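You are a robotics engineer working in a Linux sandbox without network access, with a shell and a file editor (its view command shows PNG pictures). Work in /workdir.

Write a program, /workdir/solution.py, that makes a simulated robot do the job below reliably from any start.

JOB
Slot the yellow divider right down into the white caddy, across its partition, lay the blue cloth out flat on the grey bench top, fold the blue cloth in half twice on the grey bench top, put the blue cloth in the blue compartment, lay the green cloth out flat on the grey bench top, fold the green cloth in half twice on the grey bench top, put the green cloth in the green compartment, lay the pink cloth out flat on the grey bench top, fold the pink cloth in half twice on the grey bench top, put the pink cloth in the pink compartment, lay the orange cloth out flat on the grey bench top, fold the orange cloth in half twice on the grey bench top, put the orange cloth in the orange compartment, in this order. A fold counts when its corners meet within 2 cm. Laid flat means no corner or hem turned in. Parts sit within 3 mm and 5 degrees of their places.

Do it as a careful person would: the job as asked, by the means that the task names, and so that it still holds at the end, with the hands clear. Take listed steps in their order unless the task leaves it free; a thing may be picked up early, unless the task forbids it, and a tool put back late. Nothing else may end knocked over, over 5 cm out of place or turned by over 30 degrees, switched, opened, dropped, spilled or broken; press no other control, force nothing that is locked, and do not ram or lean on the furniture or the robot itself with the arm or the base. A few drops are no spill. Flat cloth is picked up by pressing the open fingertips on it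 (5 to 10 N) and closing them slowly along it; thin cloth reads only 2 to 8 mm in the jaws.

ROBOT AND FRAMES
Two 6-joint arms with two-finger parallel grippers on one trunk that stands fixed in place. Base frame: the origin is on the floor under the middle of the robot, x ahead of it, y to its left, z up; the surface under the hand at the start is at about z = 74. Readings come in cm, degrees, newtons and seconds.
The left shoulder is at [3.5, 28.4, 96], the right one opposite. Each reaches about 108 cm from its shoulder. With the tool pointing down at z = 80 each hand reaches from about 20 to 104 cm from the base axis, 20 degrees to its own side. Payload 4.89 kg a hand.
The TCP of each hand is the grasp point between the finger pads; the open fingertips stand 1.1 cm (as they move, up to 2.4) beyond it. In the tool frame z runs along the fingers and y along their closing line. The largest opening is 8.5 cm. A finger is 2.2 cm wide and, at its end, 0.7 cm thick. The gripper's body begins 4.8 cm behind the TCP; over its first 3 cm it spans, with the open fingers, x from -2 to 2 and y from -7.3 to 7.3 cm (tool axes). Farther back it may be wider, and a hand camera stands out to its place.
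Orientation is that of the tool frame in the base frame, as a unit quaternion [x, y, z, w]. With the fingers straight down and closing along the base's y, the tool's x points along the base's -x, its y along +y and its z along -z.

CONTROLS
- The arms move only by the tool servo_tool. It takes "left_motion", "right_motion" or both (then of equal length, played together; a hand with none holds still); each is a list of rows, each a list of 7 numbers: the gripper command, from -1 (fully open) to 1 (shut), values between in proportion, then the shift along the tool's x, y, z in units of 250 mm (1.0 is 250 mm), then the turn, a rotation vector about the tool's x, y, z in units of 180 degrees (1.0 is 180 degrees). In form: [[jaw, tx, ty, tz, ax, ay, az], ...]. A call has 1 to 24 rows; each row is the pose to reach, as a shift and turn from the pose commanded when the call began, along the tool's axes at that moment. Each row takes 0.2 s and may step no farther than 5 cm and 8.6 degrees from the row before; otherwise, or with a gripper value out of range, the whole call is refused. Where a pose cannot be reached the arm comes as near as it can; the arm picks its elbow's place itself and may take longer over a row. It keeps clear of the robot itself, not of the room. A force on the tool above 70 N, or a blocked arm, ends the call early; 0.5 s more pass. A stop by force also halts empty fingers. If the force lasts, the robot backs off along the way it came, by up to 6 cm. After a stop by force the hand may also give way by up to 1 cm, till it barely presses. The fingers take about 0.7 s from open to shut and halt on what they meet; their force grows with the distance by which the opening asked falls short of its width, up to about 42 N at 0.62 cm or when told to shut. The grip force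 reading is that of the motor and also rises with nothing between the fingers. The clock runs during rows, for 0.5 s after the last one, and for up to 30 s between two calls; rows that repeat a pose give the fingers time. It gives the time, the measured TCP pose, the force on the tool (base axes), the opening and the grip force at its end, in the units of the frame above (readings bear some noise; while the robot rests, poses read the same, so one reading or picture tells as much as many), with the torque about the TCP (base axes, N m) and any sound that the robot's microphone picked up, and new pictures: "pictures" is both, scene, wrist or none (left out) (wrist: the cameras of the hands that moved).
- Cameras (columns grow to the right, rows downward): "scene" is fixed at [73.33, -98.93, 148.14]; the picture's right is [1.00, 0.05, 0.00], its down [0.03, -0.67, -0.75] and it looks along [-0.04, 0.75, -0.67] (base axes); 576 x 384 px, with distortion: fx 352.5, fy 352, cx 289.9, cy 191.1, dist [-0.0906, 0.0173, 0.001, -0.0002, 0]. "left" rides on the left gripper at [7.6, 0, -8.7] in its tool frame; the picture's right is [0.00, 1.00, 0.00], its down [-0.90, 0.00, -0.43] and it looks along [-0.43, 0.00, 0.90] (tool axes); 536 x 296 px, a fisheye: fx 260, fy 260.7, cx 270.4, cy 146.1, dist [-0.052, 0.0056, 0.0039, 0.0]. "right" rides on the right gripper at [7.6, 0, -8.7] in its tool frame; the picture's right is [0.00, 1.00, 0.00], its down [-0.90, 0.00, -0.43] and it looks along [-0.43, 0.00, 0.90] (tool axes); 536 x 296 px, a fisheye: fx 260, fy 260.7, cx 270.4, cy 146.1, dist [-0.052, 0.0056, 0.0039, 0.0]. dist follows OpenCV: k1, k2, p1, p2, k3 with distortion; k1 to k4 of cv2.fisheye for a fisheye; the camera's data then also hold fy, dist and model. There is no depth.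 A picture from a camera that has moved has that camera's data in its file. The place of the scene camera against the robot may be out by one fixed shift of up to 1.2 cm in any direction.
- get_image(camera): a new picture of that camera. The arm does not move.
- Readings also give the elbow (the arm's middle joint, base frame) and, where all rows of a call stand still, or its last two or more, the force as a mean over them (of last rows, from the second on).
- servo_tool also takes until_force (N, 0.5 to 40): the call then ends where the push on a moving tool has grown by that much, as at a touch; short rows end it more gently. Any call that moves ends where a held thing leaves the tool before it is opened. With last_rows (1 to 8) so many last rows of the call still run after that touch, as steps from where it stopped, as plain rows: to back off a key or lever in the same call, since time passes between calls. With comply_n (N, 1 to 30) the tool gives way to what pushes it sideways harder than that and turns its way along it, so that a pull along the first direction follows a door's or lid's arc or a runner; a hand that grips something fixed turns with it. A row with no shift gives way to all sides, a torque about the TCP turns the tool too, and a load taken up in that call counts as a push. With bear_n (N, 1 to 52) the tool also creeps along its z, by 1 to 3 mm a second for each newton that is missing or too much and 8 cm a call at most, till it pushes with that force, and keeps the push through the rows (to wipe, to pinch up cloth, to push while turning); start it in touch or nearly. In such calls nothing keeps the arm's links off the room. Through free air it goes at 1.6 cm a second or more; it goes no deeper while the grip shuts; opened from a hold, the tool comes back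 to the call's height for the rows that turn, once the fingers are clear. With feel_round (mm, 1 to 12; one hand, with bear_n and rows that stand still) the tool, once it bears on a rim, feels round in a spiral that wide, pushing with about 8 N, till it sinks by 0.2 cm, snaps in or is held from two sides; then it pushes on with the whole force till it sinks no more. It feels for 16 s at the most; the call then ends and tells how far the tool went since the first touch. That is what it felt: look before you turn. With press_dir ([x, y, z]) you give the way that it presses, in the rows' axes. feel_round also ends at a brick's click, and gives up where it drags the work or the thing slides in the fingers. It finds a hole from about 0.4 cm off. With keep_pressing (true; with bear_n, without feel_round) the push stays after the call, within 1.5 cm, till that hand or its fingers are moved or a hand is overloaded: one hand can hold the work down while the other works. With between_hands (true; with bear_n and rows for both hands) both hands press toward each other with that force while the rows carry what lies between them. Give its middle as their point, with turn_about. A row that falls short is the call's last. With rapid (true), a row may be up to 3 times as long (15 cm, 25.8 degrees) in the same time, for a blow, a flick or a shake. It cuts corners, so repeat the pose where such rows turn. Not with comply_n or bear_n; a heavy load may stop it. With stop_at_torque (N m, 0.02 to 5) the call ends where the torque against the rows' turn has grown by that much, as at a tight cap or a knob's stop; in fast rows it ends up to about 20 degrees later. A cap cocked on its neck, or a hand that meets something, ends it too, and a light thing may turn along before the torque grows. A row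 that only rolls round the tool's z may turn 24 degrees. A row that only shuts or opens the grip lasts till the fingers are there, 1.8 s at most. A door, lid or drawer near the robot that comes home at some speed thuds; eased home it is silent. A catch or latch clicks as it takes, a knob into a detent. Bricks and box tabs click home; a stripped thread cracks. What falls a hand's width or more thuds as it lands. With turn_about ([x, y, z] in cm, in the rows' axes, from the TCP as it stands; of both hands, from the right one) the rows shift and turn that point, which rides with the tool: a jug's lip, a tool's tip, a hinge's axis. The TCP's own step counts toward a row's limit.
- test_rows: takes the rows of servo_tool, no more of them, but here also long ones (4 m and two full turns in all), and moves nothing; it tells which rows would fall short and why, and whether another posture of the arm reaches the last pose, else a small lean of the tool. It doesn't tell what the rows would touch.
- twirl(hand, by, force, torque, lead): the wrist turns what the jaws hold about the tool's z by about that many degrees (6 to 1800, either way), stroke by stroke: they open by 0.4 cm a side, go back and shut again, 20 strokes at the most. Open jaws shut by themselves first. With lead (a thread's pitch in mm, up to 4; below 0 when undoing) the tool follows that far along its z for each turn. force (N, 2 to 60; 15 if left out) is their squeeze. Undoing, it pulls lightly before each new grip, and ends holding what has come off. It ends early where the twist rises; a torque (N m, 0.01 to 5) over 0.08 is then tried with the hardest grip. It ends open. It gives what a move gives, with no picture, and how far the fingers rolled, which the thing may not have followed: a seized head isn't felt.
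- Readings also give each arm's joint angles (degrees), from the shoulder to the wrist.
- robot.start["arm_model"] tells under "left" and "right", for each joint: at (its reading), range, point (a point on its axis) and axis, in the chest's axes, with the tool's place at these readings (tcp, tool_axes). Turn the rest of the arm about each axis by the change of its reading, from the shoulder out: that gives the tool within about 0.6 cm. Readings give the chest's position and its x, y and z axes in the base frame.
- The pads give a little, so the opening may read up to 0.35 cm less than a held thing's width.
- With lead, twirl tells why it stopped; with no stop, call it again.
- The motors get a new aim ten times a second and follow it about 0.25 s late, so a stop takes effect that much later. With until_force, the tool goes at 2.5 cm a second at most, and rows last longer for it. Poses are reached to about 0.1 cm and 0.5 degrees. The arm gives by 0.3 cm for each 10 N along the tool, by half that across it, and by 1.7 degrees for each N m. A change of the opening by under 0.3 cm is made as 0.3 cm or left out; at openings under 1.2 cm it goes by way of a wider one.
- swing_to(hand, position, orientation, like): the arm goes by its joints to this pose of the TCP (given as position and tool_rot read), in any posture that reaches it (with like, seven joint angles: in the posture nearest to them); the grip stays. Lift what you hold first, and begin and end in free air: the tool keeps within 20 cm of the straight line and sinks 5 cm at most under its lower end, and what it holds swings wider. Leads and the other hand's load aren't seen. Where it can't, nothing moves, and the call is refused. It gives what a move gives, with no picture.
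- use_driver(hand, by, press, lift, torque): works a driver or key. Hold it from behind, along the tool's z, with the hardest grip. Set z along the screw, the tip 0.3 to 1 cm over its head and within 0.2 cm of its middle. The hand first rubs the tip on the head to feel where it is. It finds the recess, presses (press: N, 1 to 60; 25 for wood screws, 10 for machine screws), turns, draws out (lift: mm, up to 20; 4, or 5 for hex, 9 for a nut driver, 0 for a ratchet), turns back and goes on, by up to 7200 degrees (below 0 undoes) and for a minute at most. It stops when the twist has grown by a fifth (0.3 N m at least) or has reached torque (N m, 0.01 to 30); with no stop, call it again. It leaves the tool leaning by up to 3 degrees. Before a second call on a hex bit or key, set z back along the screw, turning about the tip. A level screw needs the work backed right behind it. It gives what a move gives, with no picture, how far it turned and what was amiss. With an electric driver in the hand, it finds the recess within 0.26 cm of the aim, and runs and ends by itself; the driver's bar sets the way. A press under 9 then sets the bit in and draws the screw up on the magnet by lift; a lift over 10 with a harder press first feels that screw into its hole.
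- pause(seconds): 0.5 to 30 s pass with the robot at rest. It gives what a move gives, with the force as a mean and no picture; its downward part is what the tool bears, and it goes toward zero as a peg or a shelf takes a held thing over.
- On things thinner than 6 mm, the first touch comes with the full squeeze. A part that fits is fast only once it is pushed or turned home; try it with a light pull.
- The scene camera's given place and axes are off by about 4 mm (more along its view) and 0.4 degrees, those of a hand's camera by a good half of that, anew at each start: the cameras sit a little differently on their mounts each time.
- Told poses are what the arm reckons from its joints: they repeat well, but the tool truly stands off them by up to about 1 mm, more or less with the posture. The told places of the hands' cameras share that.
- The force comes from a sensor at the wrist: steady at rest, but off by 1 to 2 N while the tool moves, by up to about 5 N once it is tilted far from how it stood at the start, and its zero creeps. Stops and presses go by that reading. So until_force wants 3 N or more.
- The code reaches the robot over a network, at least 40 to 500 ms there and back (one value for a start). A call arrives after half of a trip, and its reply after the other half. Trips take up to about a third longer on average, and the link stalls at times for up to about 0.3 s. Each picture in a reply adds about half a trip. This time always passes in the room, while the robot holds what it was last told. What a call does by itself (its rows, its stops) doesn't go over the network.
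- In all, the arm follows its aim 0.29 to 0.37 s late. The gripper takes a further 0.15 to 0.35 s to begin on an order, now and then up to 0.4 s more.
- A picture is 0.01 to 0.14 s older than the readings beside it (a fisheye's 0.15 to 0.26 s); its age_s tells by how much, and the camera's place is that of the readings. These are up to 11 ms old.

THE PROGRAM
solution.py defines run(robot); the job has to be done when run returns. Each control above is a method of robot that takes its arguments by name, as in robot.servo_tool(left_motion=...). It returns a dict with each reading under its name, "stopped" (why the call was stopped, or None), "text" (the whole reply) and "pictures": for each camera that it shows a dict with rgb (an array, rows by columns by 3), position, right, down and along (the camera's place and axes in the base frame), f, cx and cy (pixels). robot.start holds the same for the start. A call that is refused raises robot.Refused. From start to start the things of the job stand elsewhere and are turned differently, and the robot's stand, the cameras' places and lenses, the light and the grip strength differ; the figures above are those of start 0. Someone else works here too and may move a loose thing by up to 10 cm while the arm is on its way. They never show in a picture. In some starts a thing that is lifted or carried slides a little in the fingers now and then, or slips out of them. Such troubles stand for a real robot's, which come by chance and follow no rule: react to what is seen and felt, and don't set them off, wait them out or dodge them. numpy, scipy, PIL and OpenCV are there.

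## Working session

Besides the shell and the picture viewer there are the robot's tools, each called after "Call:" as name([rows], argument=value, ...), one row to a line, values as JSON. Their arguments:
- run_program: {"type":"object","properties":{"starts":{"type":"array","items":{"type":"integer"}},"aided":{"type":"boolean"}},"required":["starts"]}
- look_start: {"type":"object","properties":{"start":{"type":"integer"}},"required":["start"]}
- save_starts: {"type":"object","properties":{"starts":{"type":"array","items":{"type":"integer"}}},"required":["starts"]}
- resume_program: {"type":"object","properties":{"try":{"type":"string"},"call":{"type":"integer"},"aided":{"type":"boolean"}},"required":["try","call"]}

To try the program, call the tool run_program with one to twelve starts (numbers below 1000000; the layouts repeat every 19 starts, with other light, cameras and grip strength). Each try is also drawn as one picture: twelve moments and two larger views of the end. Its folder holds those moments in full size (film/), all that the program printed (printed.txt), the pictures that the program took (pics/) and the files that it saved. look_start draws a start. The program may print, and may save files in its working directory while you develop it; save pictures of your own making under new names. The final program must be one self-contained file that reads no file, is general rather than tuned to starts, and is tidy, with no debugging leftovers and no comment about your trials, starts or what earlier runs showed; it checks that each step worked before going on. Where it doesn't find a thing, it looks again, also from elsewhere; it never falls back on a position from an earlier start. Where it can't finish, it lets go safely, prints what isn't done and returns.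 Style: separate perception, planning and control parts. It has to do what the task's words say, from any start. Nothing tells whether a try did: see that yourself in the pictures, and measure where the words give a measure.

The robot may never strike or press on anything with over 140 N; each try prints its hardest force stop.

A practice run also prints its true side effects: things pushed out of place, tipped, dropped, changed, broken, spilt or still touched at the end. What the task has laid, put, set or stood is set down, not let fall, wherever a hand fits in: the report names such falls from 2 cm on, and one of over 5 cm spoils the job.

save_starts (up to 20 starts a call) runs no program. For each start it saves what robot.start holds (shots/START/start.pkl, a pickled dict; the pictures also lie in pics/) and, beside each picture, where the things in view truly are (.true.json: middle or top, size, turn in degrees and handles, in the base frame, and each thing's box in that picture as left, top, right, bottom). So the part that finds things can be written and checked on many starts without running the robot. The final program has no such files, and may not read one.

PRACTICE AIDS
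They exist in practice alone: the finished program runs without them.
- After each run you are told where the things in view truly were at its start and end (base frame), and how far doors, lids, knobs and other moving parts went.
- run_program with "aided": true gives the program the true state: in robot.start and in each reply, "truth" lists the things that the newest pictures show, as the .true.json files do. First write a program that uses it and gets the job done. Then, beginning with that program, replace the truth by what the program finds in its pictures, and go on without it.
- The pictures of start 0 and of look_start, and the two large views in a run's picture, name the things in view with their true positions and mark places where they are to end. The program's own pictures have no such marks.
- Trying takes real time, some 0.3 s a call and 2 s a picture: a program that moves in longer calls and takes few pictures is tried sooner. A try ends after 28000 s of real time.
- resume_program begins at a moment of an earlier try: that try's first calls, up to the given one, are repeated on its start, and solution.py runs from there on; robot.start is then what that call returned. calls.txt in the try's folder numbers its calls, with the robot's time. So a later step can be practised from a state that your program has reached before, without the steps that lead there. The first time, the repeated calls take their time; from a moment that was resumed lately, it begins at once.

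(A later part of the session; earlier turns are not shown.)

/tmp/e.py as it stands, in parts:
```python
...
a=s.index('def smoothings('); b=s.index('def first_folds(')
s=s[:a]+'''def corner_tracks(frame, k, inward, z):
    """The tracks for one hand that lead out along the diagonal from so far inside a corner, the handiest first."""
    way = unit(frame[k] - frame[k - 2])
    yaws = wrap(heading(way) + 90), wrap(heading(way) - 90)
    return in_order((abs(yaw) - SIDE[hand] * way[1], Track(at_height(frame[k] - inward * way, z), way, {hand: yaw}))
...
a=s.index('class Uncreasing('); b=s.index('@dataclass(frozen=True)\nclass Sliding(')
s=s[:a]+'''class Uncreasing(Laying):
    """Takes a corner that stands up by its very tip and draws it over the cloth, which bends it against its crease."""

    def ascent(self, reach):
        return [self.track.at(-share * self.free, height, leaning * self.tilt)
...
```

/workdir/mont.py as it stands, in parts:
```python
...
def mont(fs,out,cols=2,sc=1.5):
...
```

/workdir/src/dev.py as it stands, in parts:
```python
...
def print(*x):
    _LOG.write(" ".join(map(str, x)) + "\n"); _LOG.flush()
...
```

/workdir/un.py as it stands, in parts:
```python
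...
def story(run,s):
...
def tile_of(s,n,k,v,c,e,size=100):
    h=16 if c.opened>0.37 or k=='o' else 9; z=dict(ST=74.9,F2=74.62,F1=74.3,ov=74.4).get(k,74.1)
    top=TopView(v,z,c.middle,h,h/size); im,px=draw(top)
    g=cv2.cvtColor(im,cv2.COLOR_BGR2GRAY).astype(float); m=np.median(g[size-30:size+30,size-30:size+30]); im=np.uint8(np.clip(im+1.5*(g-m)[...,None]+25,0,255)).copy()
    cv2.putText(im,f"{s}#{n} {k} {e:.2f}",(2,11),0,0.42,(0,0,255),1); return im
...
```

Call:
run_program(starts=[297,298,299,300,301,302])

```text
start 297: the program ran to its end; ended at 1596 s after 629 calls; force stops 0; side effects: none; picture: runs/066_start297/film.png
truly, at the start (base frame, cm): yellow divider middle [54.0, -21.0, 77.2], turned -90.0 degrees; blue cloth middle [44.7, 20.2, 75.8], its own corners [[49.8, 21.9, 74.1], [42.1, 24.3, 74.1], [35.1, 11.2, 74.3], [55.0, 14.9, 74.1]], 36% lying open; grey bench top top [60.0, -12.7, 74.0], turned -90.0 degrees; blue compartment top [45.6, -33.6, 74.4], turned -90.0 degrees; green cloth middle [69.9, 36.3, 75.6], its own corners [[73.8, 35.2, 74.1], [70.4, 29.0, 74.6], [75.6, 34.9, 78.0], [75.5, 45.7, 74.1]], 26% lying open; green compartment top [45.6, -50.4, 74.4], turned -90.0 degrees; pink cloth middle [77.1, 14.5, 75.3], its own corners [[72.6, 20.5, 74.1], [68.6, 15.1, 74.7], [82.6, 2.8, 74.1], [76.8, 13.4, 75.1]], 23% lying open; pink compartment top [62.4, -33.6, 74.4], turned -90.0 degrees; orange cloth middle [76.2, -12.5, 75.5], its own corners [[74.2, -3.4, 74.1], [80.4, -11.4, 74.1], [81.0, -22.7, 74.5], [64.4, -9.6, 74.1]], 38% lying open; orange compartment top [62.4, -50.4, 74.4], turned -90.0 degrees; divider stand middle [54.0, -21.0, 75.1], turned -90.0 degrees; white cloth caddy middle [54.0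, -42.0, 76.0], turned -90.0 degrees
truly, at the end (base frame, cm): yellow divider middle [54.2, -42.0, 77.0], turned -90.0 degrees; blue cloth middle [45.3, -33.8, 75.1], its own corners [[51.4, -27.7, 74.8], [50.8, -27.7, 74.7], [50.8, -27.4, 74.5], [51.4, -28.1, 75.0]], 26% lying open; grey bench top top [60.0, -12.7, 74.0], turned -90.0 degrees; blue compartment top [45.7, -33.6, 74.4], turned -90.0 degrees; green cloth middle [45.8, -51.0, 75.1], its own corners [[39.9, -57.1, 75.4], [40.4, -57.1, 74.7], [40.1, -57.2, 74.5], [41.0, -55.8, 75.8]], 25% lying open; green compartment top [45.6, -50.4, 74.4], turned -90.0 degrees; pink cloth middle [62.3, -34.4, 74.8], its own corners [[57.1, -28.1, 75.0], [56.2, -28.3, 74.7], [56.6, -28.1, 74.6], [56.8, -28.0, 74.5]], 27% lying open; pink compartment top [62.5, -33.7, 74.4], turned -90.0 degrees; orange cloth middle [62.3, -50.0, 75.1], its own corners [[57.3, -55.9, 75.5], [57.2, -56.3, 75.4], [57.4, -56.4, 75.2], [57.5, -56.3, 74.5]], 25% lying open; orange compartment top [62.4, -50.5, 74.4], turned -90.0 degrees; white cloth caddy middle [54.1, -42.0, 76.0], turned -90.0 degrees; divider stand middle [54.0, -21.0, 75.1], turned -90.0 degrees
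The green cloth needs another go: the fingers hold nothing.
The pink cloth needs another go: the fingers would not get hold of its hem.
The orange cloth needs another go: it did not stay folded in its compartment.
The orange cloth needs another go: the fingers hold nothing.
The job is done.

start 298: the program ran to its end; ended at 1369 s after 519 calls; force stops 0; side effects: none; picture: runs/066_start298/film.png
truly, at the start (base frame, cm): yellow divider middle [69.0, -16.0, 77.2], turned -90.0 degrees; blue cloth middle [59.8, 25.2, 75.8], its own corners [[64.8, 26.9, 74.1], [57.1, 29.3, 74.1], [50.1, 16.2, 74.3], [70.0, 19.9, 74.1]], 36% lying open; grey bench top top [75.0, -7.7, 74.0], turned -90.0 degrees; blue compartment top [60.6, -28.6, 74.4], turned -90.0 degrees; green cloth middle [78.7, 36.3, 75.7], its own corners [[82.2, 36.0, 74.1], [80.5, 29.6, 74.4], [83.6, 34.7, 79.4], [82.6, 47.0, 74.1]], 27% lying open; green compartment top [60.6, -45.4, 74.4], turned -90.0 degrees; pink cloth middle [92.3, 18.5, 75.3], its own corners [[86.2, 22.8, 74.3], [85.2, 16.6, 74.1], [100.9, 9.9, 74.1], [101.8, 12.9, 74.2]], 27% lying open; pink compartment top [77.4, -28.6, 74.4], turned -90.0 degrees; orange cloth middle [91.2, -7.5, 75.5], its own corners [[89.2, 1.5, 74.1], [95.4, -6.4, 74.1], [96.0, -17.7, 74.5], [79.4, -4.6, 74.1]], 38% lying open; orange compartment top [77.4, -45.4, 74.4], turned -90.0 degrees; divider stand middle [69.0, -16.0, 75.1], turned -90.0 degrees; white cloth caddy middle [69.0, -37.0, 76.0], turned -90.0 degrees
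truly, at the end (base frame, cm): yellow divider middle [69.1, -37.1, 77.0], turned -90.0 degrees; blue cloth middle [61.1, -28.5, 74.8], its own corners [[54.4, -23.1, 75.1], [54.9, -22.7, 75.0], [54.7, -22.6, 74.7], [55.0, -22.9, 75.4]], 26% lying open; grey bench top top [75.0, -7.7, 74.0], turned -90.0 degrees; blue compartment top [60.7, -28.6, 74.4], turned -90.0 degrees; green cloth middle [60.3, -45.4, 74.8], its own corners [[54.2, -51.7, 74.5], [54.5, -51.9, 74.7], [54.5, -51.5, 74.9], [54.6, -51.2, 75.4]], 27% lying open; green compartment top [60.6, -45.4, 74.4], turned -90.0 degrees; pink cloth middle [77.9, -28.8, 75.1], its own corners [[71.2, -22.8, 74.5], [71.9, -23.6, 75.2], [71.0, -23.8, 74.8], [71.3, -23.6, 74.7]], 26% lying open; pink compartment top [77.5, -28.7, 74.4], turned -90.0 degrees; orange cloth middle [77.1, -45.4, 74.8], its own corners [[71.0, -51.9, 74.5], [71.3, -51.1, 75.1], [71.3, -51.6, 75.0], [71.2, -51.6, 74.7]], 27% lying open; orange compartment top [77.4, -45.5, 74.4], turned -90.0 degrees; white cloth caddy middle [69.0, -37.1, 76.0], turned -90.0 degrees
The blue cloth needs another go: the fingers hold nothing.
The green cloth needs another go: the fingers hold nothing.
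The green cloth needs another go: the fingers hold nothing.
The green cloth needs another go: the fingers hold nothing.
The orange cloth needs another go: the fingers hold nothing.
The orange cloth needs another go: the fingers would not get hold of its hem.
The job is done.

start 299: the program ran to its end; ended at 1672 s after 624 calls; force stops 0; side effects: none; picture: runs/066_start299/film.png
truly, at the start (base frame, cm): yellow divider middle [69.0, -16.0, 77.2], turned -90.0 degrees; blue cloth middle [59.8, 25.2, 75.8], its own corners [[64.8, 26.9, 74.1], [57.1, 29.3, 74.1], [50.1, 16.2, 74.3], [70.0, 19.9, 74.1]], 36% lying open; grey bench top top [75.0, -7.7, 74.0], turned -90.0 degrees; blue compartment top [60.6, -28.6, 74.4], turned -90.0 degrees; green cloth middle [87.5, 35.8, 75.5], its own corners [[91.3, 34.5, 74.1], [86.3, 28.5, 74.1], [93.6, 36.4, 76.9], [92.3, 46.0, 74.1]], 25% lying open; green compartment top [60.6, -45.4, 74.4], turned -90.0 degrees; pink cloth middle [89.5, 14.2, 75.3], its own corners [[85.5, 20.4, 74.1], [85.2, 12.4, 74.1], [95.4, 2.6, 74.2], [95.4, 10.4, 75.0]], 24% lying open; pink compartment top [77.4, -28.6, 74.4], turned -90.0 degrees; orange cloth middle [91.2, -7.5, 75.5], its own corners [[89.2, 1.5, 74.1], [95.4, -6.4, 74.1], [96.0, -17.7, 74.5], [79.4, -4.6, 74.1]], 38% lying open; orange compartment top [77.4, -45.4, 74.4], turned -90.0 degrees; divider stand middle [69.0, -16.0, 75.1], turned -90.0 degrees; white cloth caddy middle [69.0, -37.0, 76.0], turned -90.0 degrees
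truly, at the end (base frame, cm): yellow divider middle [69.3, -36.9, 77.0], turned -90.0 degrees; blue cloth middle [60.8, -28.2, 74.8], its own corners [[54.3, -22.6, 75.0], [55.2, -22.0, 75.1], [55.0, -21.5, 74.7], [54.9, -22.6, 75.2]], 27% lying open; grey bench top top [75.0, -7.7, 74.0], turned -90.0 degrees; blue compartment top [60.8, -28.4, 74.4], turned -90.0 degrees; green cloth middle [60.7, -45.2, 74.8], its own corners [[54.2, -51.1, 74.5], [54.9, -51.0, 75.2], [54.8, -51.3, 75.1], [54.3, -50.9, 75.1]], 26% lying open; green compartment top [60.7, -45.2, 74.4], turned -90.0 degrees; pink cloth middle [77.5, -28.5, 75.1], its own corners [[70.4, -23.4, 74.6], [71.1, -22.7, 74.5], [71.1, -23.3, 75.6], [71.1, -23.1, 75.0]], 26% lying open; pink compartment top [77.6, -28.4, 74.4], turned -90.0 degrees; orange cloth middle [77.4, -45.4, 74.8], its own corners [[71.5, -51.4, 75.2], [70.8, -51.1, 74.5], [71.2, -51.2, 74.7], [71.6, -51.5, 74.6]], 26% lying open; orange compartment top [77.5, -45.2, 74.4], turned -90.0 degrees; white cloth caddy middle [69.2, -36.8, 76.0], turned -90.0 degrees
The green cloth needs another go: the fingers hold nothing.
The job is done.

start 300: the program ran to its end; ended at 1632 s after 626 calls; force stops 0; side effects: none; picture: runs/066_start300/film.png
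truly, at the start (base frame, cm): yellow divider middle [59.0, -21.0, 77.2], turned -90.0 degrees; blue cloth middle [49.7, 20.2, 75.8], its own corners [[54.8, 21.9, 74.1], [47.1, 24.4, 74.1], [40.1, 11.2, 74.3], [60.0, 14.9, 74.1]], 36% lying open; grey bench top top [65.0, -12.7, 74.0], turned -90.0 degrees; blue compartment top [50.6, -33.6, 74.4], turned -90.0 degrees; green cloth middle [69.0, 31.5, 75.6], its own corners [[72.3, 31.0, 74.1], [69.6, 24.3, 74.4], [74.6, 29.9, 78.5], [72.3, 42.0, 74.1]], 24% lying open; green compartment top [50.6, -50.4, 74.4], turned -90.0 degrees; pink cloth middle [83.4, 14.0, 75.3], its own corners [[77.9, 18.8, 74.1], [76.9, 11.6, 74.1], [92.9, 5.2, 74.1], [81.1, 12.0, 74.1]], 26% lying open; pink compartment top [67.4, -33.6, 74.4], turned -90.0 degrees; orange cloth middle [81.2, -12.5, 75.5], its own corners [[79.2, -3.4, 74.1], [85.4, -11.4, 74.1], [86.0, -22.7, 74.5], [69.4, -9.6, 74.1]], 38% lying open; orange compartment top [67.4, -50.4, 74.4], turned -90.0 degrees; white cloth caddy middle [59.0, -42.0, 76.0], turned -90.0 degrees; divider stand middle [59.0, -21.0, 75.1], turned -90.0 degrees
truly, at the end (base frame, cm): yellow divider middle [59.2, -41.7, 77.0], turned -90.0 degrees; blue cloth middle [50.8, -32.8, 74.8], its own corners [[44.4, -27.4, 75.0], [44.6, -26.7, 75.1], [44.5, -26.5, 74.6], [44.9, -27.4, 75.2]], 26% lying open; grey bench top top [65.0, -12.7, 74.0], turned -90.0 degrees; blue compartment top [50.8, -33.2, 74.4], turned -91.0 degrees; green cloth middle [50.7, -49.8, 74.8], its own corners [[44.2, -56.1, 74.5], [44.5, -56.1, 74.7], [45.2, -56.0, 74.9], [45.2, -55.7, 75.0]], 27% lying open; green compartment top [50.7, -50.0, 74.4], turned -91.0 degrees; pink cloth middle [67.8, -33.0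, 74.9], its own corners [[61.2, -26.8, 74.5], [62.1, -27.5, 75.4], [62.1, -27.2, 75.3], [61.9, -27.0, 75.2]], 27% lying open; pink compartment top [67.6, -33.4, 74.4], turned -91.0 degrees; orange cloth middle [67.5, -50.3, 74.9], its own corners [[61.5, -56.0, 75.7], [60.9, -56.1, 74.5], [61.1, -56.4, 75.0], [61.3, -55.8, 75.3]], 26% lying open; orange compartment top [67.5, -50.2, 74.4], turned -91.0 degrees; white cloth caddy middle [59.1, -41.7, 76.0], turned -91.0 degrees; divider stand middle [59.0, -20.8, 75.1], turned -90.0 degrees
The pink cloth needs another go: the corners of the second fold don't meet.
The pink cloth needs another go: the fingers hold nothing.
The pink cloth needs another go: the corners of the first fold don't meet.
The pink cloth needs another go: the fingers hold nothing.
The job is done.

start 301: the program ran to its end; ended at 1084 s after 439 calls; force stops 0; side effects: none; picture: runs/066_start301/film.png
truly, at the start (base frame, cm): yellow divider middle [54.0, -16.0, 77.2], turned -90.0 degrees; blue cloth middle [44.8, 25.2, 75.8], its own corners [[49.8, 26.9, 74.1], [42.1, 29.3, 74.1], [35.1, 16.2, 74.3], [55.0, 19.9, 74.1]], 36% lying open; grey bench top top [60.0, -7.7, 74.0], turned -90.0 degrees; blue compartment top [45.6, -28.6, 74.4], turned -90.0 degrees; green cloth middle [69.7, 35.1, 75.7], its own corners [[73.0, 35.0, 74.1], [71.3, 28.5, 74.1], [75.4, 33.3, 77.3], [72.6, 45.4, 74.1]], 24% lying open; green compartment top [45.6, -45.4, 74.4], turned -90.0 degrees; pink cloth middle [70.9, 17.4, 75.5], its own corners [[66.1, 22.8, 74.2], [63.7, 16.3, 74.1], [79.0, 7.0, 74.1], [68.7, 19.6, 78.0]], 24% lying open; pink compartment top [62.4, -28.6, 74.4], turned -90.0 degrees; orange cloth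 middle [76.2, -7.5, 75.5], its own corners [[74.2, 1.5, 74.1], [80.4, -6.4, 74.1], [81.0, -17.7, 74.5], [64.4, -4.6, 74.1]], 38% lying open; orange compartment top [62.4, -45.4, 74.4], turned -90.0 degrees; white cloth caddy middle [54.0, -37.0, 76.0], turned -90.0 degrees; divider stand middle [54.0, -16.0, 75.1], turned -90.0 degrees
truly, at the end (base frame, cm): yellow divider middle [54.2, -36.9, 77.0], turned -90.0 degrees; blue cloth middle [45.8, -28.0, 74.8], its own corners [[51.7, -21.9, 75.3], [51.7, -21.8, 75.2], [51.9, -21.8, 74.7], [51.9, -22.4, 75.4]], 26% lying open; grey bench top top [60.0, -7.7, 74.0], turned -90.0 degrees; blue compartment top [45.8, -28.3, 74.4], turned -90.0 degrees; green cloth middle [45.9, -45.6, 74.8], its own corners [[39.5, -51.3, 74.5], [39.2, -50.6, 75.4], [39.0, -50.9, 75.1], [39.7, -51.1, 75.0]], 26% lying open; green compartment top [45.6, -45.1, 74.4], turned -90.0 degrees; pink cloth middle [62.5, -28.8, 74.8], its own corners [[57.2, -22.5, 75.2], [57.0, -22.1, 74.6], [56.7, -22.4, 74.6], [56.9, -22.4, 74.9]], 26% lying open; pink compartment top [62.6, -28.5, 74.4], turned -90.0 degrees; orange cloth middle [62.5, -45.3, 74.8], its own corners [[56.6, -51.8, 75.2], [56.9, -51.4, 74.7], [56.7, -51.6, 74.5], [56.5, -50.8, 75.8]], 26% lying open; orange compartment top [62.4, -45.3, 74.4], turned -90.0 degrees; white cloth caddy middle [54.1, -36.8, 76.0], turned -90.0 degrees
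The green cloth needs another go: the fingers hold nothing.
The job is done.

start 302: the program ran to its end; ended at 2445 s after 965 calls; force stops 0; side effects: none; picture: runs/066_start302/film.png
truly, at the start (base frame, cm): yellow divider middle [54.0, -26.0, 77.2], turned -90.0 degrees; blue cloth middle [44.8, 15.2, 75.8], its own corners [[49.8, 16.9, 74.1], [42.1, 19.3, 74.1], [35.1, 6.2, 74.3], [55.0, 9.9, 74.1]], 36% lying open; grey bench top top [60.0, -17.7, 74.0], turned -90.0 degrees; blue compartment top [45.6, -38.6, 74.4], turned -90.0 degrees; green cloth middle [70.9, 23.4, 75.6], its own corners [[75.9, 22.5, 74.1], [68.7, 16.3, 74.1], [75.5, 20.4, 76.1], [79.1, 30.3, 74.1]], 25% lying open; green compartment top [45.6, -55.4, 74.4], turned -90.0 degrees; pink cloth middle [74.9, 4.0, 75.2], its own corners [[70.5, 10.0, 74.2], [66.8, 4.4, 74.1], [80.3, -7.6, 74.3], [82.1, -4.0, 74.2]], 28% lying open; pink compartment top [62.4, -38.6, 74.4], turned -90.0 degrees; orange cloth middle [76.2, -17.5, 75.5], its own corners [[74.2, -8.5, 74.1], [80.4, -16.4, 74.1], [81.0, -27.7, 74.5], [64.4, -14.6, 74.1]], 38% lying open; orange compartment top [62.4, -55.4, 74.4], turned -90.0 degrees; white cloth caddy middle [54.0, -47.0, 76.0], turned -90.0 degrees; divider stand middle [54.0, -26.0, 75.1], turned -90.0 degrees
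truly, at the end (base frame, cm): yellow divider middle [54.2, -47.0, 77.0], turned -90.0 degrees; blue cloth middle [45.7, -39.0, 74.8], its own corners [[51.3, -32.7, 75.2], [51.4, -32.5, 75.1], [51.4, -32.4, 75.0], [51.5, -33.3, 75.3]], 26% lying open; grey bench top top [60.0, -17.7, 74.0], turned -90.0 degrees; blue compartment top [45.8, -38.6, 74.4], turned -90.0 degrees; green cloth middle [45.6, -56.0, 74.8], its own corners [[39.6, -62.3, 74.7], [39.3, -61.9, 74.5], [40.0, -62.0, 75.3], [40.4, -62.3, 75.1]], 26% lying open; green compartment top [45.7, -55.4, 74.4], turned -90.0 degrees; pink cloth middle [61.8, -38.6, 75.2], its own corners [[55.8, -32.5, 74.9], [56.9, -33.9, 74.7], [55.7, -33.5, 74.7], [56.1, -33.7, 75.5]], 27% lying open; pink compartment top [62.6, -38.6, 74.4], turned -90.0 degrees; orange cloth middle [62.8, -55.8, 74.8], its own corners [[56.4, -61.5, 75.7], [57.3, -61.9, 74.5], [57.5, -62.1, 74.7], [56.5, -61.7, 75.3]], 27% lying open; orange compartment top [62.5, -55.4, 74.4], turned -90.0 degrees; white cloth caddy middle [54.1, -47.0, 76.0], turned -90.0 degrees; divider stand middle [54.0, -26.1, 75.1], turned -90.0 degrees
The pink cloth needs another go: stopped in row 16 (left hand): the held thing left the tool; the commanded pose is now the measured one.
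The pink cloth needs another go: the corners of the second fold don't meet.
The pink cloth needs another go: the fingers hold nothing.
The pink cloth needs another go: the corners of the second fold don't meet.
The pink cloth needs another go: the fingers hold nothing.
The pink cloth needs another go: the corners of the second fold don't meet.
The pink cloth needs another go: the fingers hold nothing.
The pink cloth needs another go: the fingers hold nothing.
The orange cloth needs another go: the fingers would not get hold of its hem.
The job is done.
```

```bash
cd /workdir
cat > st3.py <<'E'
"""st3.py RUN starts...: last flat, F1, F2, stow picture of each cloth"""
from un import *
import sys
from multiprocessing import Pool
def one(s):
    S=story(sys.argv[1],s); T=[]; txt=[]
    for l in 'bgpo':
        R=[r for r in S if r[0][0]==l]; txt.append(f'{s} {l} '+' '.join(f'{r[2]}{r[5]:.2f}' if r[2]!='ov' else '>' for r in R))
        e=max(i for i,r in enumerate(R) if r[2]=='ST'); pick=[R[e]]
        for k in ('F2','F1','u'):
            e=max(i for i,r in enumerate(R[:e]) if r[2]==k); pick.append(R[e])
        T+=[tile_of(s,*r[1:],size=90) for r in pick[::-1]]
    bad=[tile_of(s,*r[1:],size=110) for i,q in enumerate(S) if q[2] in('F2','ST') and q[5]>0 for r in S[i-3:i+1]]
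    return T,txt,bad
if __name__=='__main__':
    out=Pool(2).map(one,[int(a) for a in sys.argv[2:]])
    for o in out: print('\n'.join(o[1]))
    mont([t for o in out for t in o[0]],'v/a.png',8,1)
    B=[t for o in out for t in o[2]]
    if B: mont(B,'v/b.png',4,1)
E
timeout 200 python3 st3.py 066 297 298 299 300 301 302
```

```text
297 b o0.35 o0.36 o0.32 u1.04 u-0.02 u-0.26 F1-0.79 > F2-0.81 > ST-1.11
297 g o0.25 o0.45 o0.46 o0.59 u9.72 u8.96 u5.90 u-0.25 u0.26 u-0.05 F1-0.67 > F2-0.53 > > ST-0.94
297 p o0.23 u6.72 u3.94 u3.47 u2.76 u2.85 u-0.25 F1-0.79 > F2-0.56 > > ST-1.13
297 o o0.38 u3.44 u-0.24 u0.14 u-0.06 u-0.25 F1-0.62 > F2-0.59 > > ST1.05 o0.32 o0.46 o0.46 u7.39 u-0.05 u-0.29 u-0.28 F1-0.62 > F2-0.93 > ST-0.95
298 b o0.32 o0.36 o0.28 o0.41 u12.60 u-0.24 u-0.26 F1-0.59 > F2-0.86 > ST-1.01
298 g o0.27 o0.41 o0.41 o0.42 o0.42 o0.42 o0.46 u0.88 u-0.27 u-0.27 F1-0.69 > F2-0.90 > ST-1.11
298 p o0.26 o0.30 o0.54 o0.73 u6.71 u-0.27 u-0.28 F1-0.37 > F2-0.68 > ST-0.60
298 o o0.38 o0.41 o0.46 o0.47 o0.46 u10.92 u10.99 u-0.27 u2.36 u0.62 u0.62 u4.34 u4.36 u9.05 u-0.28 F1-0.57 > F2-0.91 > ST-1.06
299 b o0.32 o0.37 o0.14 u0.44 u-0.26 u-0.34 F1-0.47 > F2-0.80 > ST-0.99
299 g o0.24 o0.38 o0.39 o0.67 u4.86 u-0.36 u-0.35 F1-0.58 > F2-0.71 > ST-0.71
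299 p o0.24 o0.30 o0.39 o0.45 u6.49 u1.65 u0.46 u6.48 u6.60 u0.56 u-0.27 u-0.17 F10.06 > F2-0.75 > ST-0.36
299 o o0.38 o0.61 o0.72 u5.61 u5.67 u1.26 u4.48 u1.28 u1.17 u1.26 u4.63 u0.89 u4.93 u0.70 u1.06 u1.34 u4.97 u0.42 u1.42 u1.26 u4.66 u0.98 u0.46 u0.28 F1-0.51 > F2-0.69 > ST-0.89
300 b o0.39 o0.36 o0.32 u6.12 u-0.34 u-0.24 F1-0.61 > F2-0.85 > ST-0.73
300 g o0.23 o0.38 o0.62 u5.35 u-0.27 u-0.30 F1-0.72 > F2-0.28 > > ST-0.87
300 p o0.25 o0.39 u4.39 u-0.24 u-0.34 F1-0.69 > F2-0.75 o0.25 o0.26 o0.41 o0.40 o0.66 u8.07 u-0.27 u-0.37 F10.73 o0.49 o0.48 o0.46 o0.46 o0.45 u-0.11 u-0.37 u-0.36 F1-0.64 > F2-0.56 > > ST-1.06
300 o o0.38 o0.46 u10.84 u-0.26 u-0.28 F1-0.45 > F2-0.75 > ST-0.38
301 b o0.35 o0.21 u7.01 u-0.28 u-0.25 F1-0.85 > F2-0.67 > ST-1.20
301 g o0.23 o0.47 o0.51 u6.52 u-0.03 u0.53 u0.46 u0.16 u-0.04 F1-0.88 > F2-0.44 > ST-0.73
301 p o0.23 o0.74 u6.54 u0.70 u-0.26 F1-0.75 > F2-0.75 > ST-0.57
301 o o0.38 o0.37 u1.05 u0.04 u-0.26 F1-0.78 > F2-0.34 > ST-1.04
302 b o0.36 o0.36 o0.34 u1.13 u0.02 u-0.23 F1-0.74 > F2-0.87 > ST-1.23
302 g o0.23 o0.65 u11.47 u0.07 u0.44 u7.13 u0.09 u1.08 u0.97 u1.08 u-0.28 u-0.19 F1-0.74 > F2-0.77 > ST-1.16
302 p o0.28 o0.19 o0.22 o0.40 u13.72 u1.18 u1.26 u0.07 u-0.25 u-0.25 F1-0.58 > F20.03 o0.26 o0.30 o0.55 o0.55 o0.55 u9.36 u-0.16 u-0.19 F1-0.68 > F20.83 o0.26 o0.26 o0.39 o0.63 o0.63 u0.14 u1.44 u0.50 u0.03 u0.16 u-0.16 u-0.24 F1-0.18 > > F20.35 o0.23 o0.29 o0.30 o0.27 o0.29 o0.38 o0.40 o0.41 o0.43 o0.43 o0.45 u12.08 u0.91 u1.49 u1.52 u1.93 u1.43 u-0.17 F1-0.70 > F2-0.73 > > ST-0.07
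302 o o0.29 o0.38 u0.69 u-0.02 u-0.06 u-0.16 u4.41 u4.20 u-0.15 F1-0.53 > F2-0.66 > ST-0.83
```

View /workdir/v/a.png

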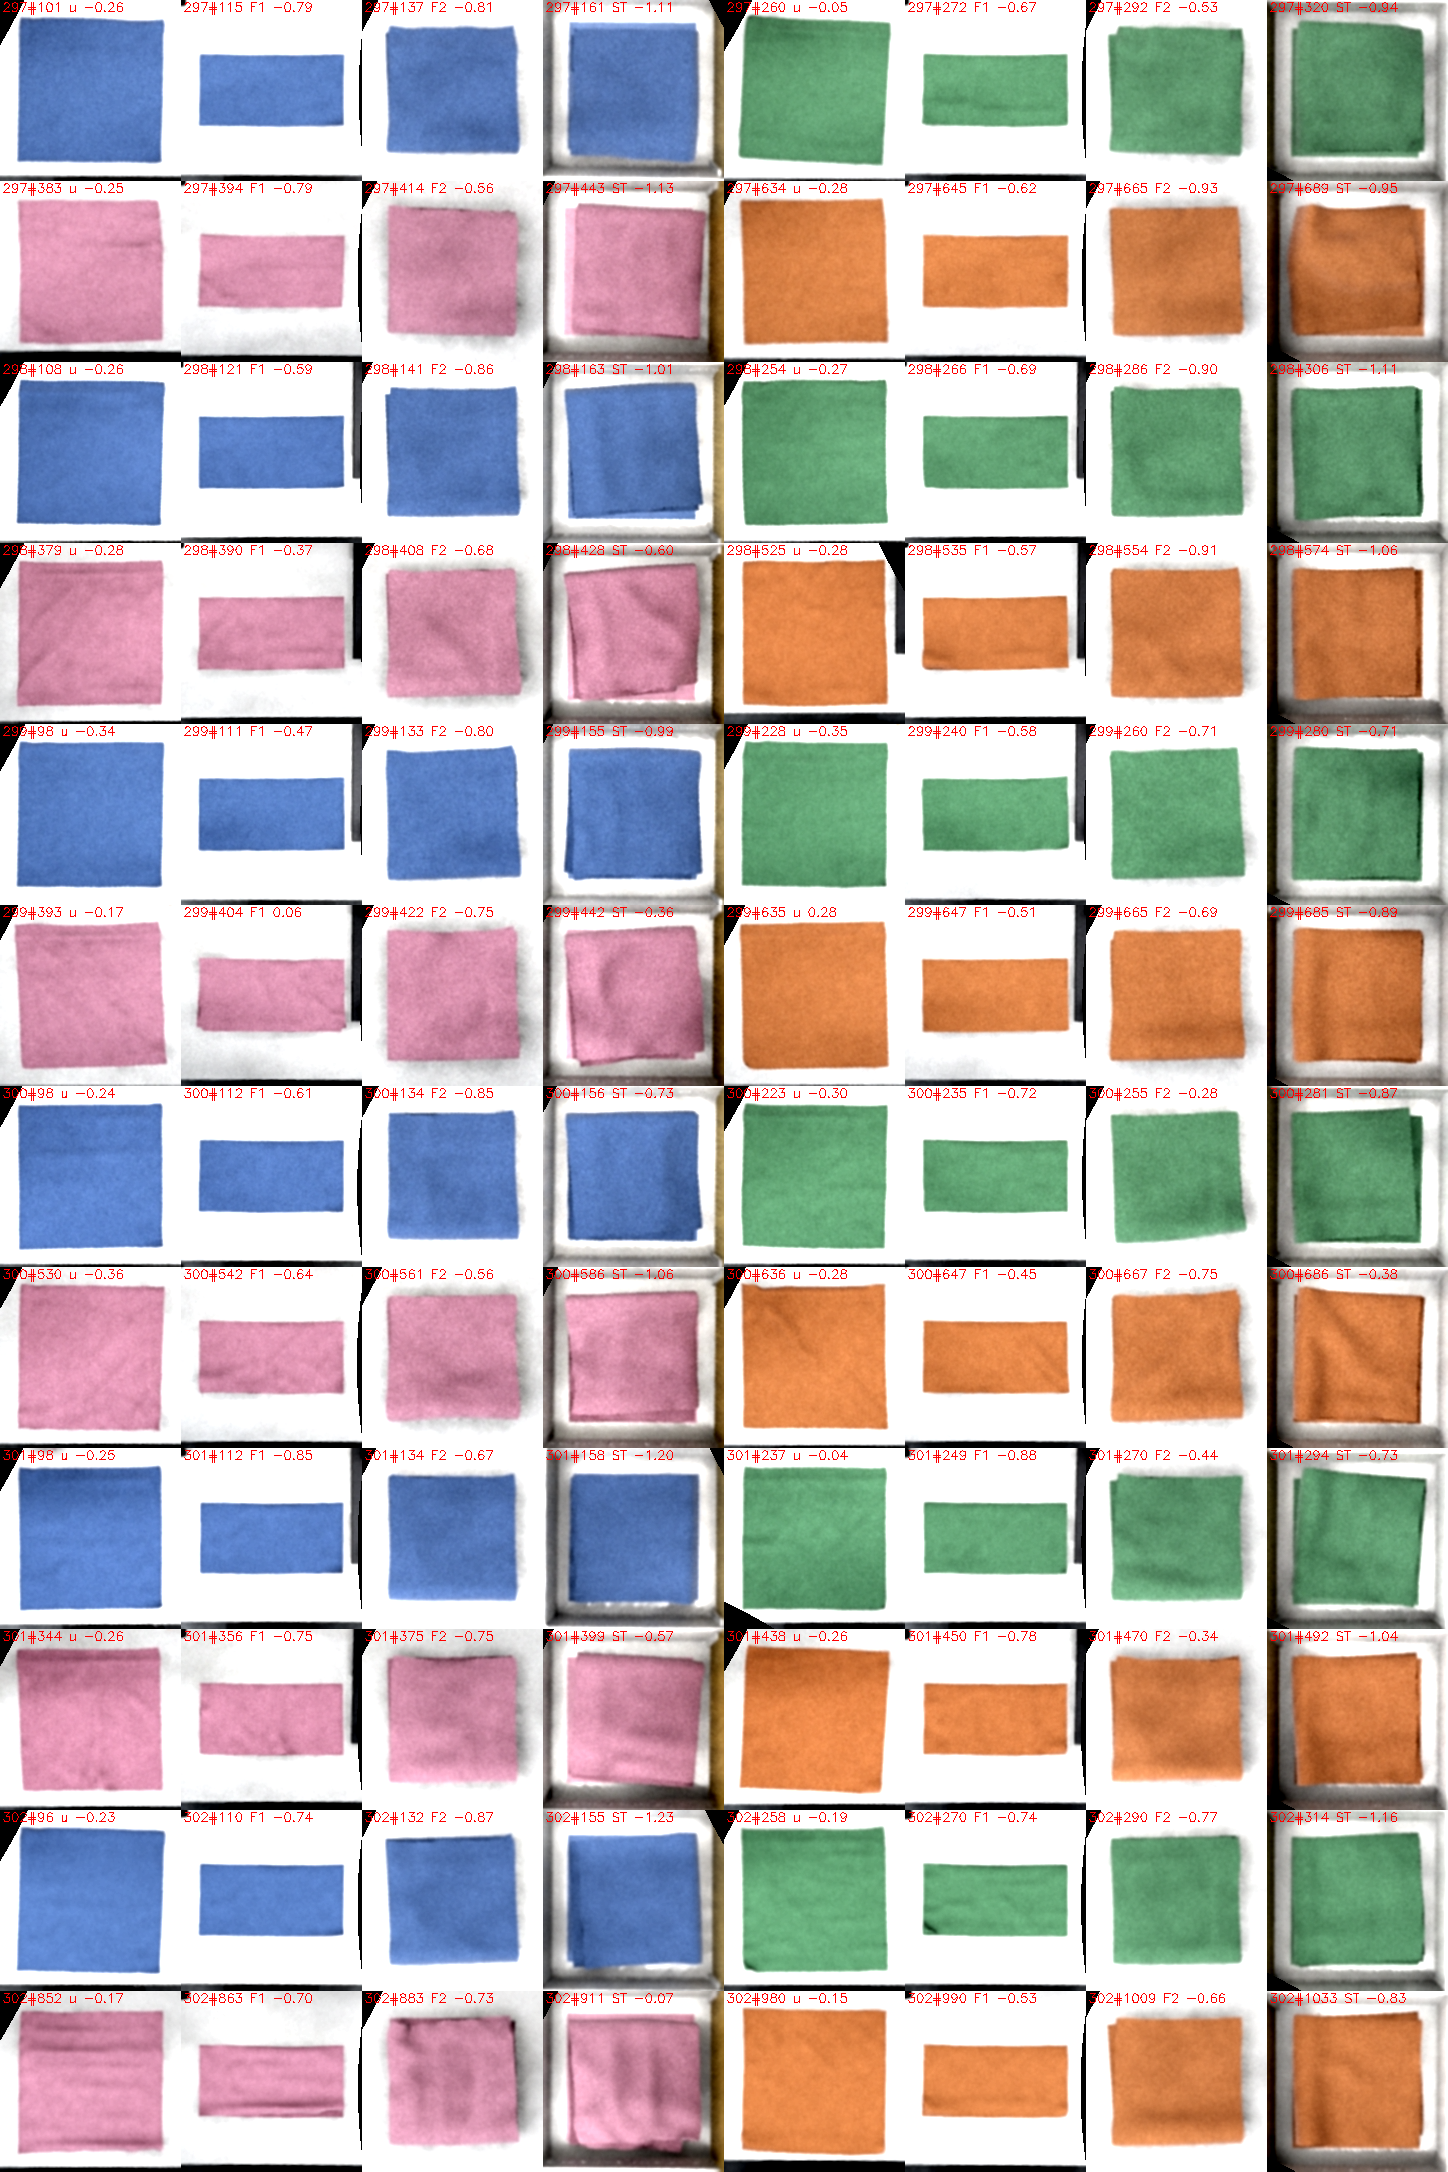

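View /workdir/v/b.png

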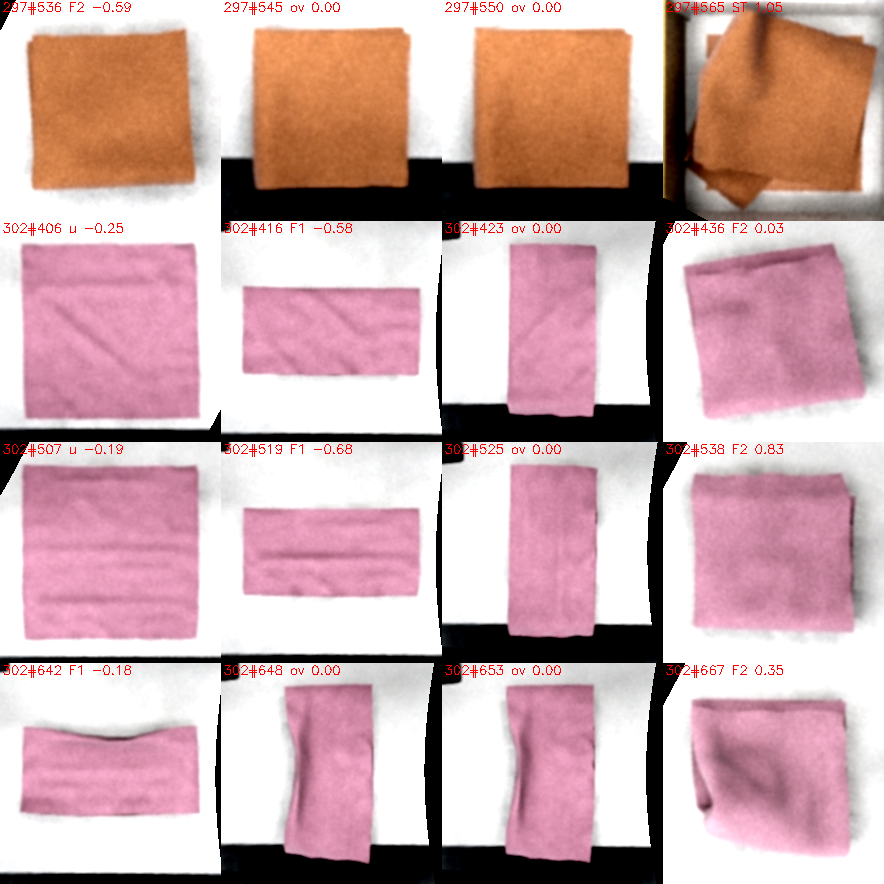

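Call:
run_program(starts=[303,304,305,306])

```text
start 303: the program ran to its end; ended at 1213 s after 456 calls; force stops 0; side effects: none; picture: runs/067_start303/film.png
truly, at the start (base frame, cm): yellow divider middle [69.0, -31.0, 77.2], turned -90.0 degrees; blue cloth middle [59.8, 10.2, 75.8], its own corners [[64.8, 11.9, 74.1], [57.1, 14.3, 74.1], [50.1, 1.2, 74.3], [70.0, 4.9, 74.1]], 36% lying open; grey bench top top [75.0, -22.7, 74.0], turned -90.0 degrees; blue compartment top [60.6, -43.6, 74.4], turned -90.0 degrees; green cloth middle [78.9, 21.3, 75.7], its own corners [[82.6, 21.0, 74.1], [79.7, 14.2, 74.1], [84.7, 22.3, 79.0], [82.0, 32.4, 74.1]], 26% lying open; green compartment top [60.6, -60.4, 74.4], turned -90.0 degrees; pink cloth middle [90.8, 3.1, 75.5], its own corners [[84.7, 8.9, 74.5], [80.3, 3.8, 74.1], [98.4, -5.9, 74.1], [101.1, 4.2, 74.3]], 35% lying open; pink compartment top [77.4, -43.6, 74.4], turned -90.0 degrees; orange cloth middle [91.2, -22.5, 75.5], its own corners [[89.2, -13.5, 74.1], [95.4, -21.4, 74.1], [96.0, -32.7, 74.5], [79.4, -19.6, 74.1]], 38% lying open; orange compartment top [77.4, -60.4, 74.4], turned -90.0 degrees; divider stand middle [69.0, -31.0, 75.1], turned -90.0 degrees; white cloth caddy middle [69.0, -52.0, 76.0], turned -90.0 degrees
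truly, at the end (base frame, cm): yellow divider middle [69.0, -52.1, 77.0], turned -90.0 degrees; blue cloth middle [61.6, -43.7, 75.1], its own corners [[54.8, -38.4, 75.2], [54.7, -39.3, 74.8], [54.6, -38.6, 74.9], [55.4, -38.3, 75.2]], 25% lying open; grey bench top top [75.0, -22.7, 74.0], turned -90.0 degrees; blue compartment top [60.7, -43.6, 74.4], turned -91.0 degrees; green cloth middle [60.5, -60.2, 74.9], its own corners [[54.8, -66.3, 75.3], [54.1, -66.2, 74.5], [54.5, -66.1, 74.8], [54.6, -66.4, 75.0]], 24% lying open; green compartment top [60.5, -60.4, 74.4], turned -91.0 degrees; pink cloth middle [78.2, -43.5, 74.9], its own corners [[72.4, -37.5, 74.8], [72.2, -37.4, 75.0], [72.3, -37.7, 75.1], [72.5, -37.1, 74.7]], 26% lying open; pink compartment top [77.5, -43.7, 74.4], turned -91.0 degrees; orange cloth middle [77.1, -60.6, 74.8], its own corners [[70.9, -66.7, 74.6], [71.6, -66.9, 74.8], [71.3, -66.7, 75.0], [70.6, -66.4, 74.5]], 27% lying open; orange compartment top [77.3, -60.5, 74.4], turned -91.0 degrees; white cloth caddy middle [69.0, -52.1, 76.0], turned -91.0 degrees; divider stand middle [69.0, -31.1, 75.1], turned -90.0 degrees
The job is done.

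start 304: the program ran to its end; ended at 1480 s after 567 calls; force stops 0; side effects: none; picture: runs/067_start304/film.png
truly, at the start (base frame, cm): yellow divider middle [64.0, -21.0, 77.2], turned -90.0 degrees; blue cloth middle [54.8, 20.2, 75.8], its own corners [[59.8, 21.9, 74.1], [52.1, 24.3, 74.1], [45.1, 11.2, 74.3], [65.0, 14.9, 74.1]], 36% lying open; grey bench top top [70.0, -12.7, 74.0], turned -90.0 degrees; blue compartment top [55.6, -33.6, 74.4], turned -90.0 degrees; green cloth middle [74.4, 30.7, 75.7], its own corners [[78.0, 31.1, 74.1], [74.8, 24.8, 74.1], [80.7, 28.3, 77.3], [77.4, 41.4, 74.1]], 24% lying open; green compartment top [55.6, -50.4, 74.4], turned -90.0 degrees; pink cloth middle [86.8, 13.5, 75.4], its own corners [[82.6, 21.9, 74.1], [83.2, 12.2, 74.1], [92.4, 2.2, 74.1], [97.4, 11.3, 74.5]], 29% lying open; pink compartment top [72.4, -33.6, 74.4], turned -90.0 degrees; orange cloth middle [86.2, -12.5, 75.5], its own corners [[84.2, -3.5, 74.1], [90.4, -11.4, 74.1], [91.0, -22.7, 74.5], [74.4, -9.6, 74.1]], 38% lying open; orange compartment top [72.4, -50.4, 74.4], turned -90.0 degrees; divider stand middle [64.0, -21.0, 75.1], turned -90.0 degrees; white cloth caddy middle [64.0, -42.0, 76.0], turned -90.0 degrees
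truly, at the end (base frame, cm): yellow divider middle [64.2, -42.0, 77.0], turned -90.0 degrees; blue cloth middle [55.6, -33.7, 74.8], its own corners [[49.0, -28.6, 75.3], [49.0, -28.5, 75.1], [48.7, -28.0, 74.8], [49.5, -28.5, 75.4]], 26% lying open; grey bench top top [70.0, -12.7, 74.0], turned -90.0 degrees; blue compartment top [55.8, -33.5, 74.4], turned -90.0 degrees; green cloth middle [55.5, -50.2, 75.1], its own corners [[49.7, -56.9, 74.5], [49.9, -55.9, 75.5], [49.8, -56.4, 74.9], [50.6, -56.8, 74.8]], 25% lying open; green compartment top [55.7, -50.3, 74.4], turned -90.0 degrees; pink cloth middle [72.3, -33.6, 74.8], its own corners [[65.9, -27.8, 75.3], [66.5, -28.0, 75.4], [65.8, -27.7, 74.9], [65.9, -28.0, 75.2]], 26% lying open; pink compartment top [72.6, -33.6, 74.4], turned -90.0 degrees; orange cloth middle [72.4, -50.4, 75.1], its own corners [[66.9, -57.3, 74.5], [67.3, -56.8, 75.4], [67.4, -57.1, 75.6], [67.5, -56.2, 76.1]], 25% lying open; orange compartment top [72.5, -50.4, 74.4], turned -90.0 degrees; white cloth caddy middle [64.1, -42.0, 76.0], turned -90.0 degrees
The orange cloth needs another go: the fingers hold nothing.
The job is done.

start 305: the program ran to its end; ended at 1436 s after 504 calls; force stops 3, the hardest at 95 N; side effects: none; picture: runs/067_start305/film.png
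truly, at the start (base frame, cm): yellow divider middle [64.0, -16.0, 77.2], turned -90.0 degrees; blue cloth middle [54.7, 25.2, 75.8], its own corners [[59.8, 26.9, 74.1], [52.1, 29.4, 74.1], [45.1, 16.2, 74.3], [65.0, 19.9, 74.1]], 36% lying open; grey bench top top [70.0, -7.7, 74.0], turned -90.0 degrees; blue compartment top [55.6, -28.6, 74.4], turned -90.0 degrees; green cloth middle [74.1, 36.4, 75.7], its own corners [[77.2, 35.9, 74.1], [71.4, 27.7, 76.2], [79.7, 33.1, 78.0], [76.8, 47.7, 74.1]], 25% lying open; green compartment top [55.6, -45.4, 74.4], turned -90.0 degrees; pink cloth middle [90.0, 17.8, 75.4], its own corners [[85.2, 23.8, 74.1], [84.4, 16.1, 74.1], [97.6, 8.2, 74.1], [98.3, 11.3, 74.2]], 26% lying open; pink compartment top [72.4, -28.6, 74.4], turned -90.0 degrees; orange cloth middle [86.2, -7.5, 75.5], its own corners [[84.2, 1.6, 74.1], [90.4, -6.4, 74.1], [91.0, -17.7, 74.5], [74.4, -4.6, 74.1]], 38% lying open; orange compartment top [72.4, -45.4, 74.4], turned -90.0 degrees; white cloth caddy middle [64.0, -37.0, 76.0], turned -90.0 degrees; divider stand middle [64.0, -16.0, 75.1], turned -90.0 degrees
truly, at the end (base frame, cm): yellow divider middle [64.1, -37.0, 77.0], turned -91.0 degrees; blue cloth middle [56.4, -28.4, 74.8], its own corners [[50.0, -22.5, 75.3], [50.5, -22.2, 75.1], [50.3, -22.0, 74.5], [50.4, -22.5, 75.4]], 25% lying open; grey bench top top [70.0, -7.7, 74.0], turned -90.0 degrees; blue compartment top [55.7, -28.5, 74.4], turned -91.0 degrees; green cloth middle [55.4, -45.4, 74.8], its own corners [[49.7, -51.3, 74.7], [49.4, -51.8, 74.8], [49.2, -51.2, 75.2], [49.2, -51.4, 74.5]], 25% lying open; green compartment top [55.5, -45.3, 74.4], turned -91.0 degrees; pink cloth middle [72.8, -28.5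, 74.8], its own corners [[66.2, -22.7, 74.5], [66.4, -23.1, 74.7], [66.2, -22.7, 74.8], [67.1, -22.5, 75.0]], 26% lying open; pink compartment top [72.5, -28.7, 74.4], turned -91.0 degrees; orange cloth middle [72.2, -45.2, 74.9], its own corners [[66.8, -51.8, 75.7], [66.8, -51.2, 74.8], [66.0, -51.6, 74.5], [66.5, -50.8, 75.8]], 26% lying open; orange compartment top [72.3, -45.5, 74.4], turned -91.0 degrees; white cloth caddy middle [64.0, -37.0, 76.0], turned -91.0 degrees
The blue cloth needs another go: stopped in row 3 (left hand): the force on the tool passed its limit at 70 N (the readings are from after the stop); the commanded pose is now the measured one.
The green cloth needs another go: the fingers hold nothing.
The green cloth needs another go: the fingers hold nothing.
The pink cloth needs another go: the fingers hold nothing.
The pink cloth needs another go: the fingers hold nothing.
The pink cloth needs another go: stopped in row 5 (left hand): the force on the tool passed its limit at 95 N (the readings are from after the stop); the commanded pose is now the measured one.
The orange cloth needs another go: stopped in row 3 (left hand): the force on the tool passed its limit at 70 N (the readings are from after the stop); the commanded pose is now the measured one.
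The job is done.

start 306: the program ran to its end; ended at 1388 s after 522 calls; force stops 0; side effects: none; picture: runs/067_start306/film.png
truly, at the start (base frame, cm): yellow divider middle [59.0, -21.0, 77.2], turned -90.0 degrees; blue cloth middle [49.8, 20.2, 75.8], its own corners [[54.8, 21.9, 74.1], [47.1, 24.3, 74.1], [40.1, 11.2, 74.3], [60.0, 14.9, 74.1]], 36% lying open; grey bench top top [65.0, -12.7, 74.0], turned -90.0 degrees; blue compartment top [50.6, -33.6, 74.4], turned -90.0 degrees; green cloth middle [69.5, 30.8, 75.8], its own corners [[71.9, 30.5, 74.1], [69.9, 24.2, 74.3], [74.8, 31.1, 78.0], [73.6, 40.7, 74.1]], 22% lying open; green compartment top [50.6, -50.4, 74.4], turned -90.0 degrees; pink cloth middle [82.7, 11.2, 75.4], its own corners [[78.9, 18.0, 74.1], [79.5, 10.2, 74.1], [89.2, -0.3, 74.1], [80.2, 9.1, 75.0]], 22% lying open; pink compartment top [67.4, -33.6, 74.4], turned -90.0 degrees; orange cloth middle [81.2, -12.5, 75.5], its own corners [[79.2, -3.5, 74.1], [85.4, -11.4, 74.1], [86.0, -22.7, 74.5], [69.4, -9.6, 74.1]], 38% lying open; orange compartment top [67.4, -50.4, 74.4], turned -90.0 degrees; divider stand middle [59.0, -21.0, 75.1], turned -90.0 degrees; white cloth caddy middle [59.0, -42.0, 76.0], turned -90.0 degrees
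truly, at the end (base frame, cm): yellow divider middle [59.2, -42.0, 77.0], turned -90.0 degrees; blue cloth middle [50.4, -33.5, 75.2], its own corners [[55.9, -27.1, 75.0], [55.6, -26.8, 74.9], [55.8, -26.8, 74.5], [56.3, -28.0, 75.1]], 25% lying open; grey bench top top [65.0, -12.7, 74.0], turned -90.0 degrees; blue compartment top [50.7, -33.5, 74.4], turned -90.0 degrees; green cloth middle [50.8, -49.6, 75.3], its own corners [[45.4, -56.8, 74.6], [47.1, -56.4, 74.8], [45.9, -56.2, 74.9], [45.7, -55.9, 75.2]], 25% lying open; green compartment top [50.6, -50.3, 74.4], turned -90.0 degrees; pink cloth middle [67.5, -33.1, 74.8], its own corners [[61.6, -27.8, 75.4], [61.1, -27.6, 74.7], [61.3, -27.4, 74.6], [61.5, -26.8, 74.5]], 27% lying open; pink compartment top [67.5, -33.5, 74.4], turned -90.0 degrees; orange cloth middle [67.4, -51.0, 74.8], its own corners [[61.6, -57.3, 74.9], [61.6, -57.0, 75.1], [61.7, -57.0, 75.7], [61.3, -57.1, 74.9]], 26% lying open; orange compartment top [67.4, -50.3, 74.4], turned -90.0 degrees; white cloth caddy middle [59.1, -41.9, 76.0], turned -90.0 degrees; divider stand middle [59.0, -20.9, 75.1], turned -90.0 degrees
The green cloth needs another go: the fingers hold nothing.
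The pink cloth needs another go: the fingers hold nothing.
The job is done.
```

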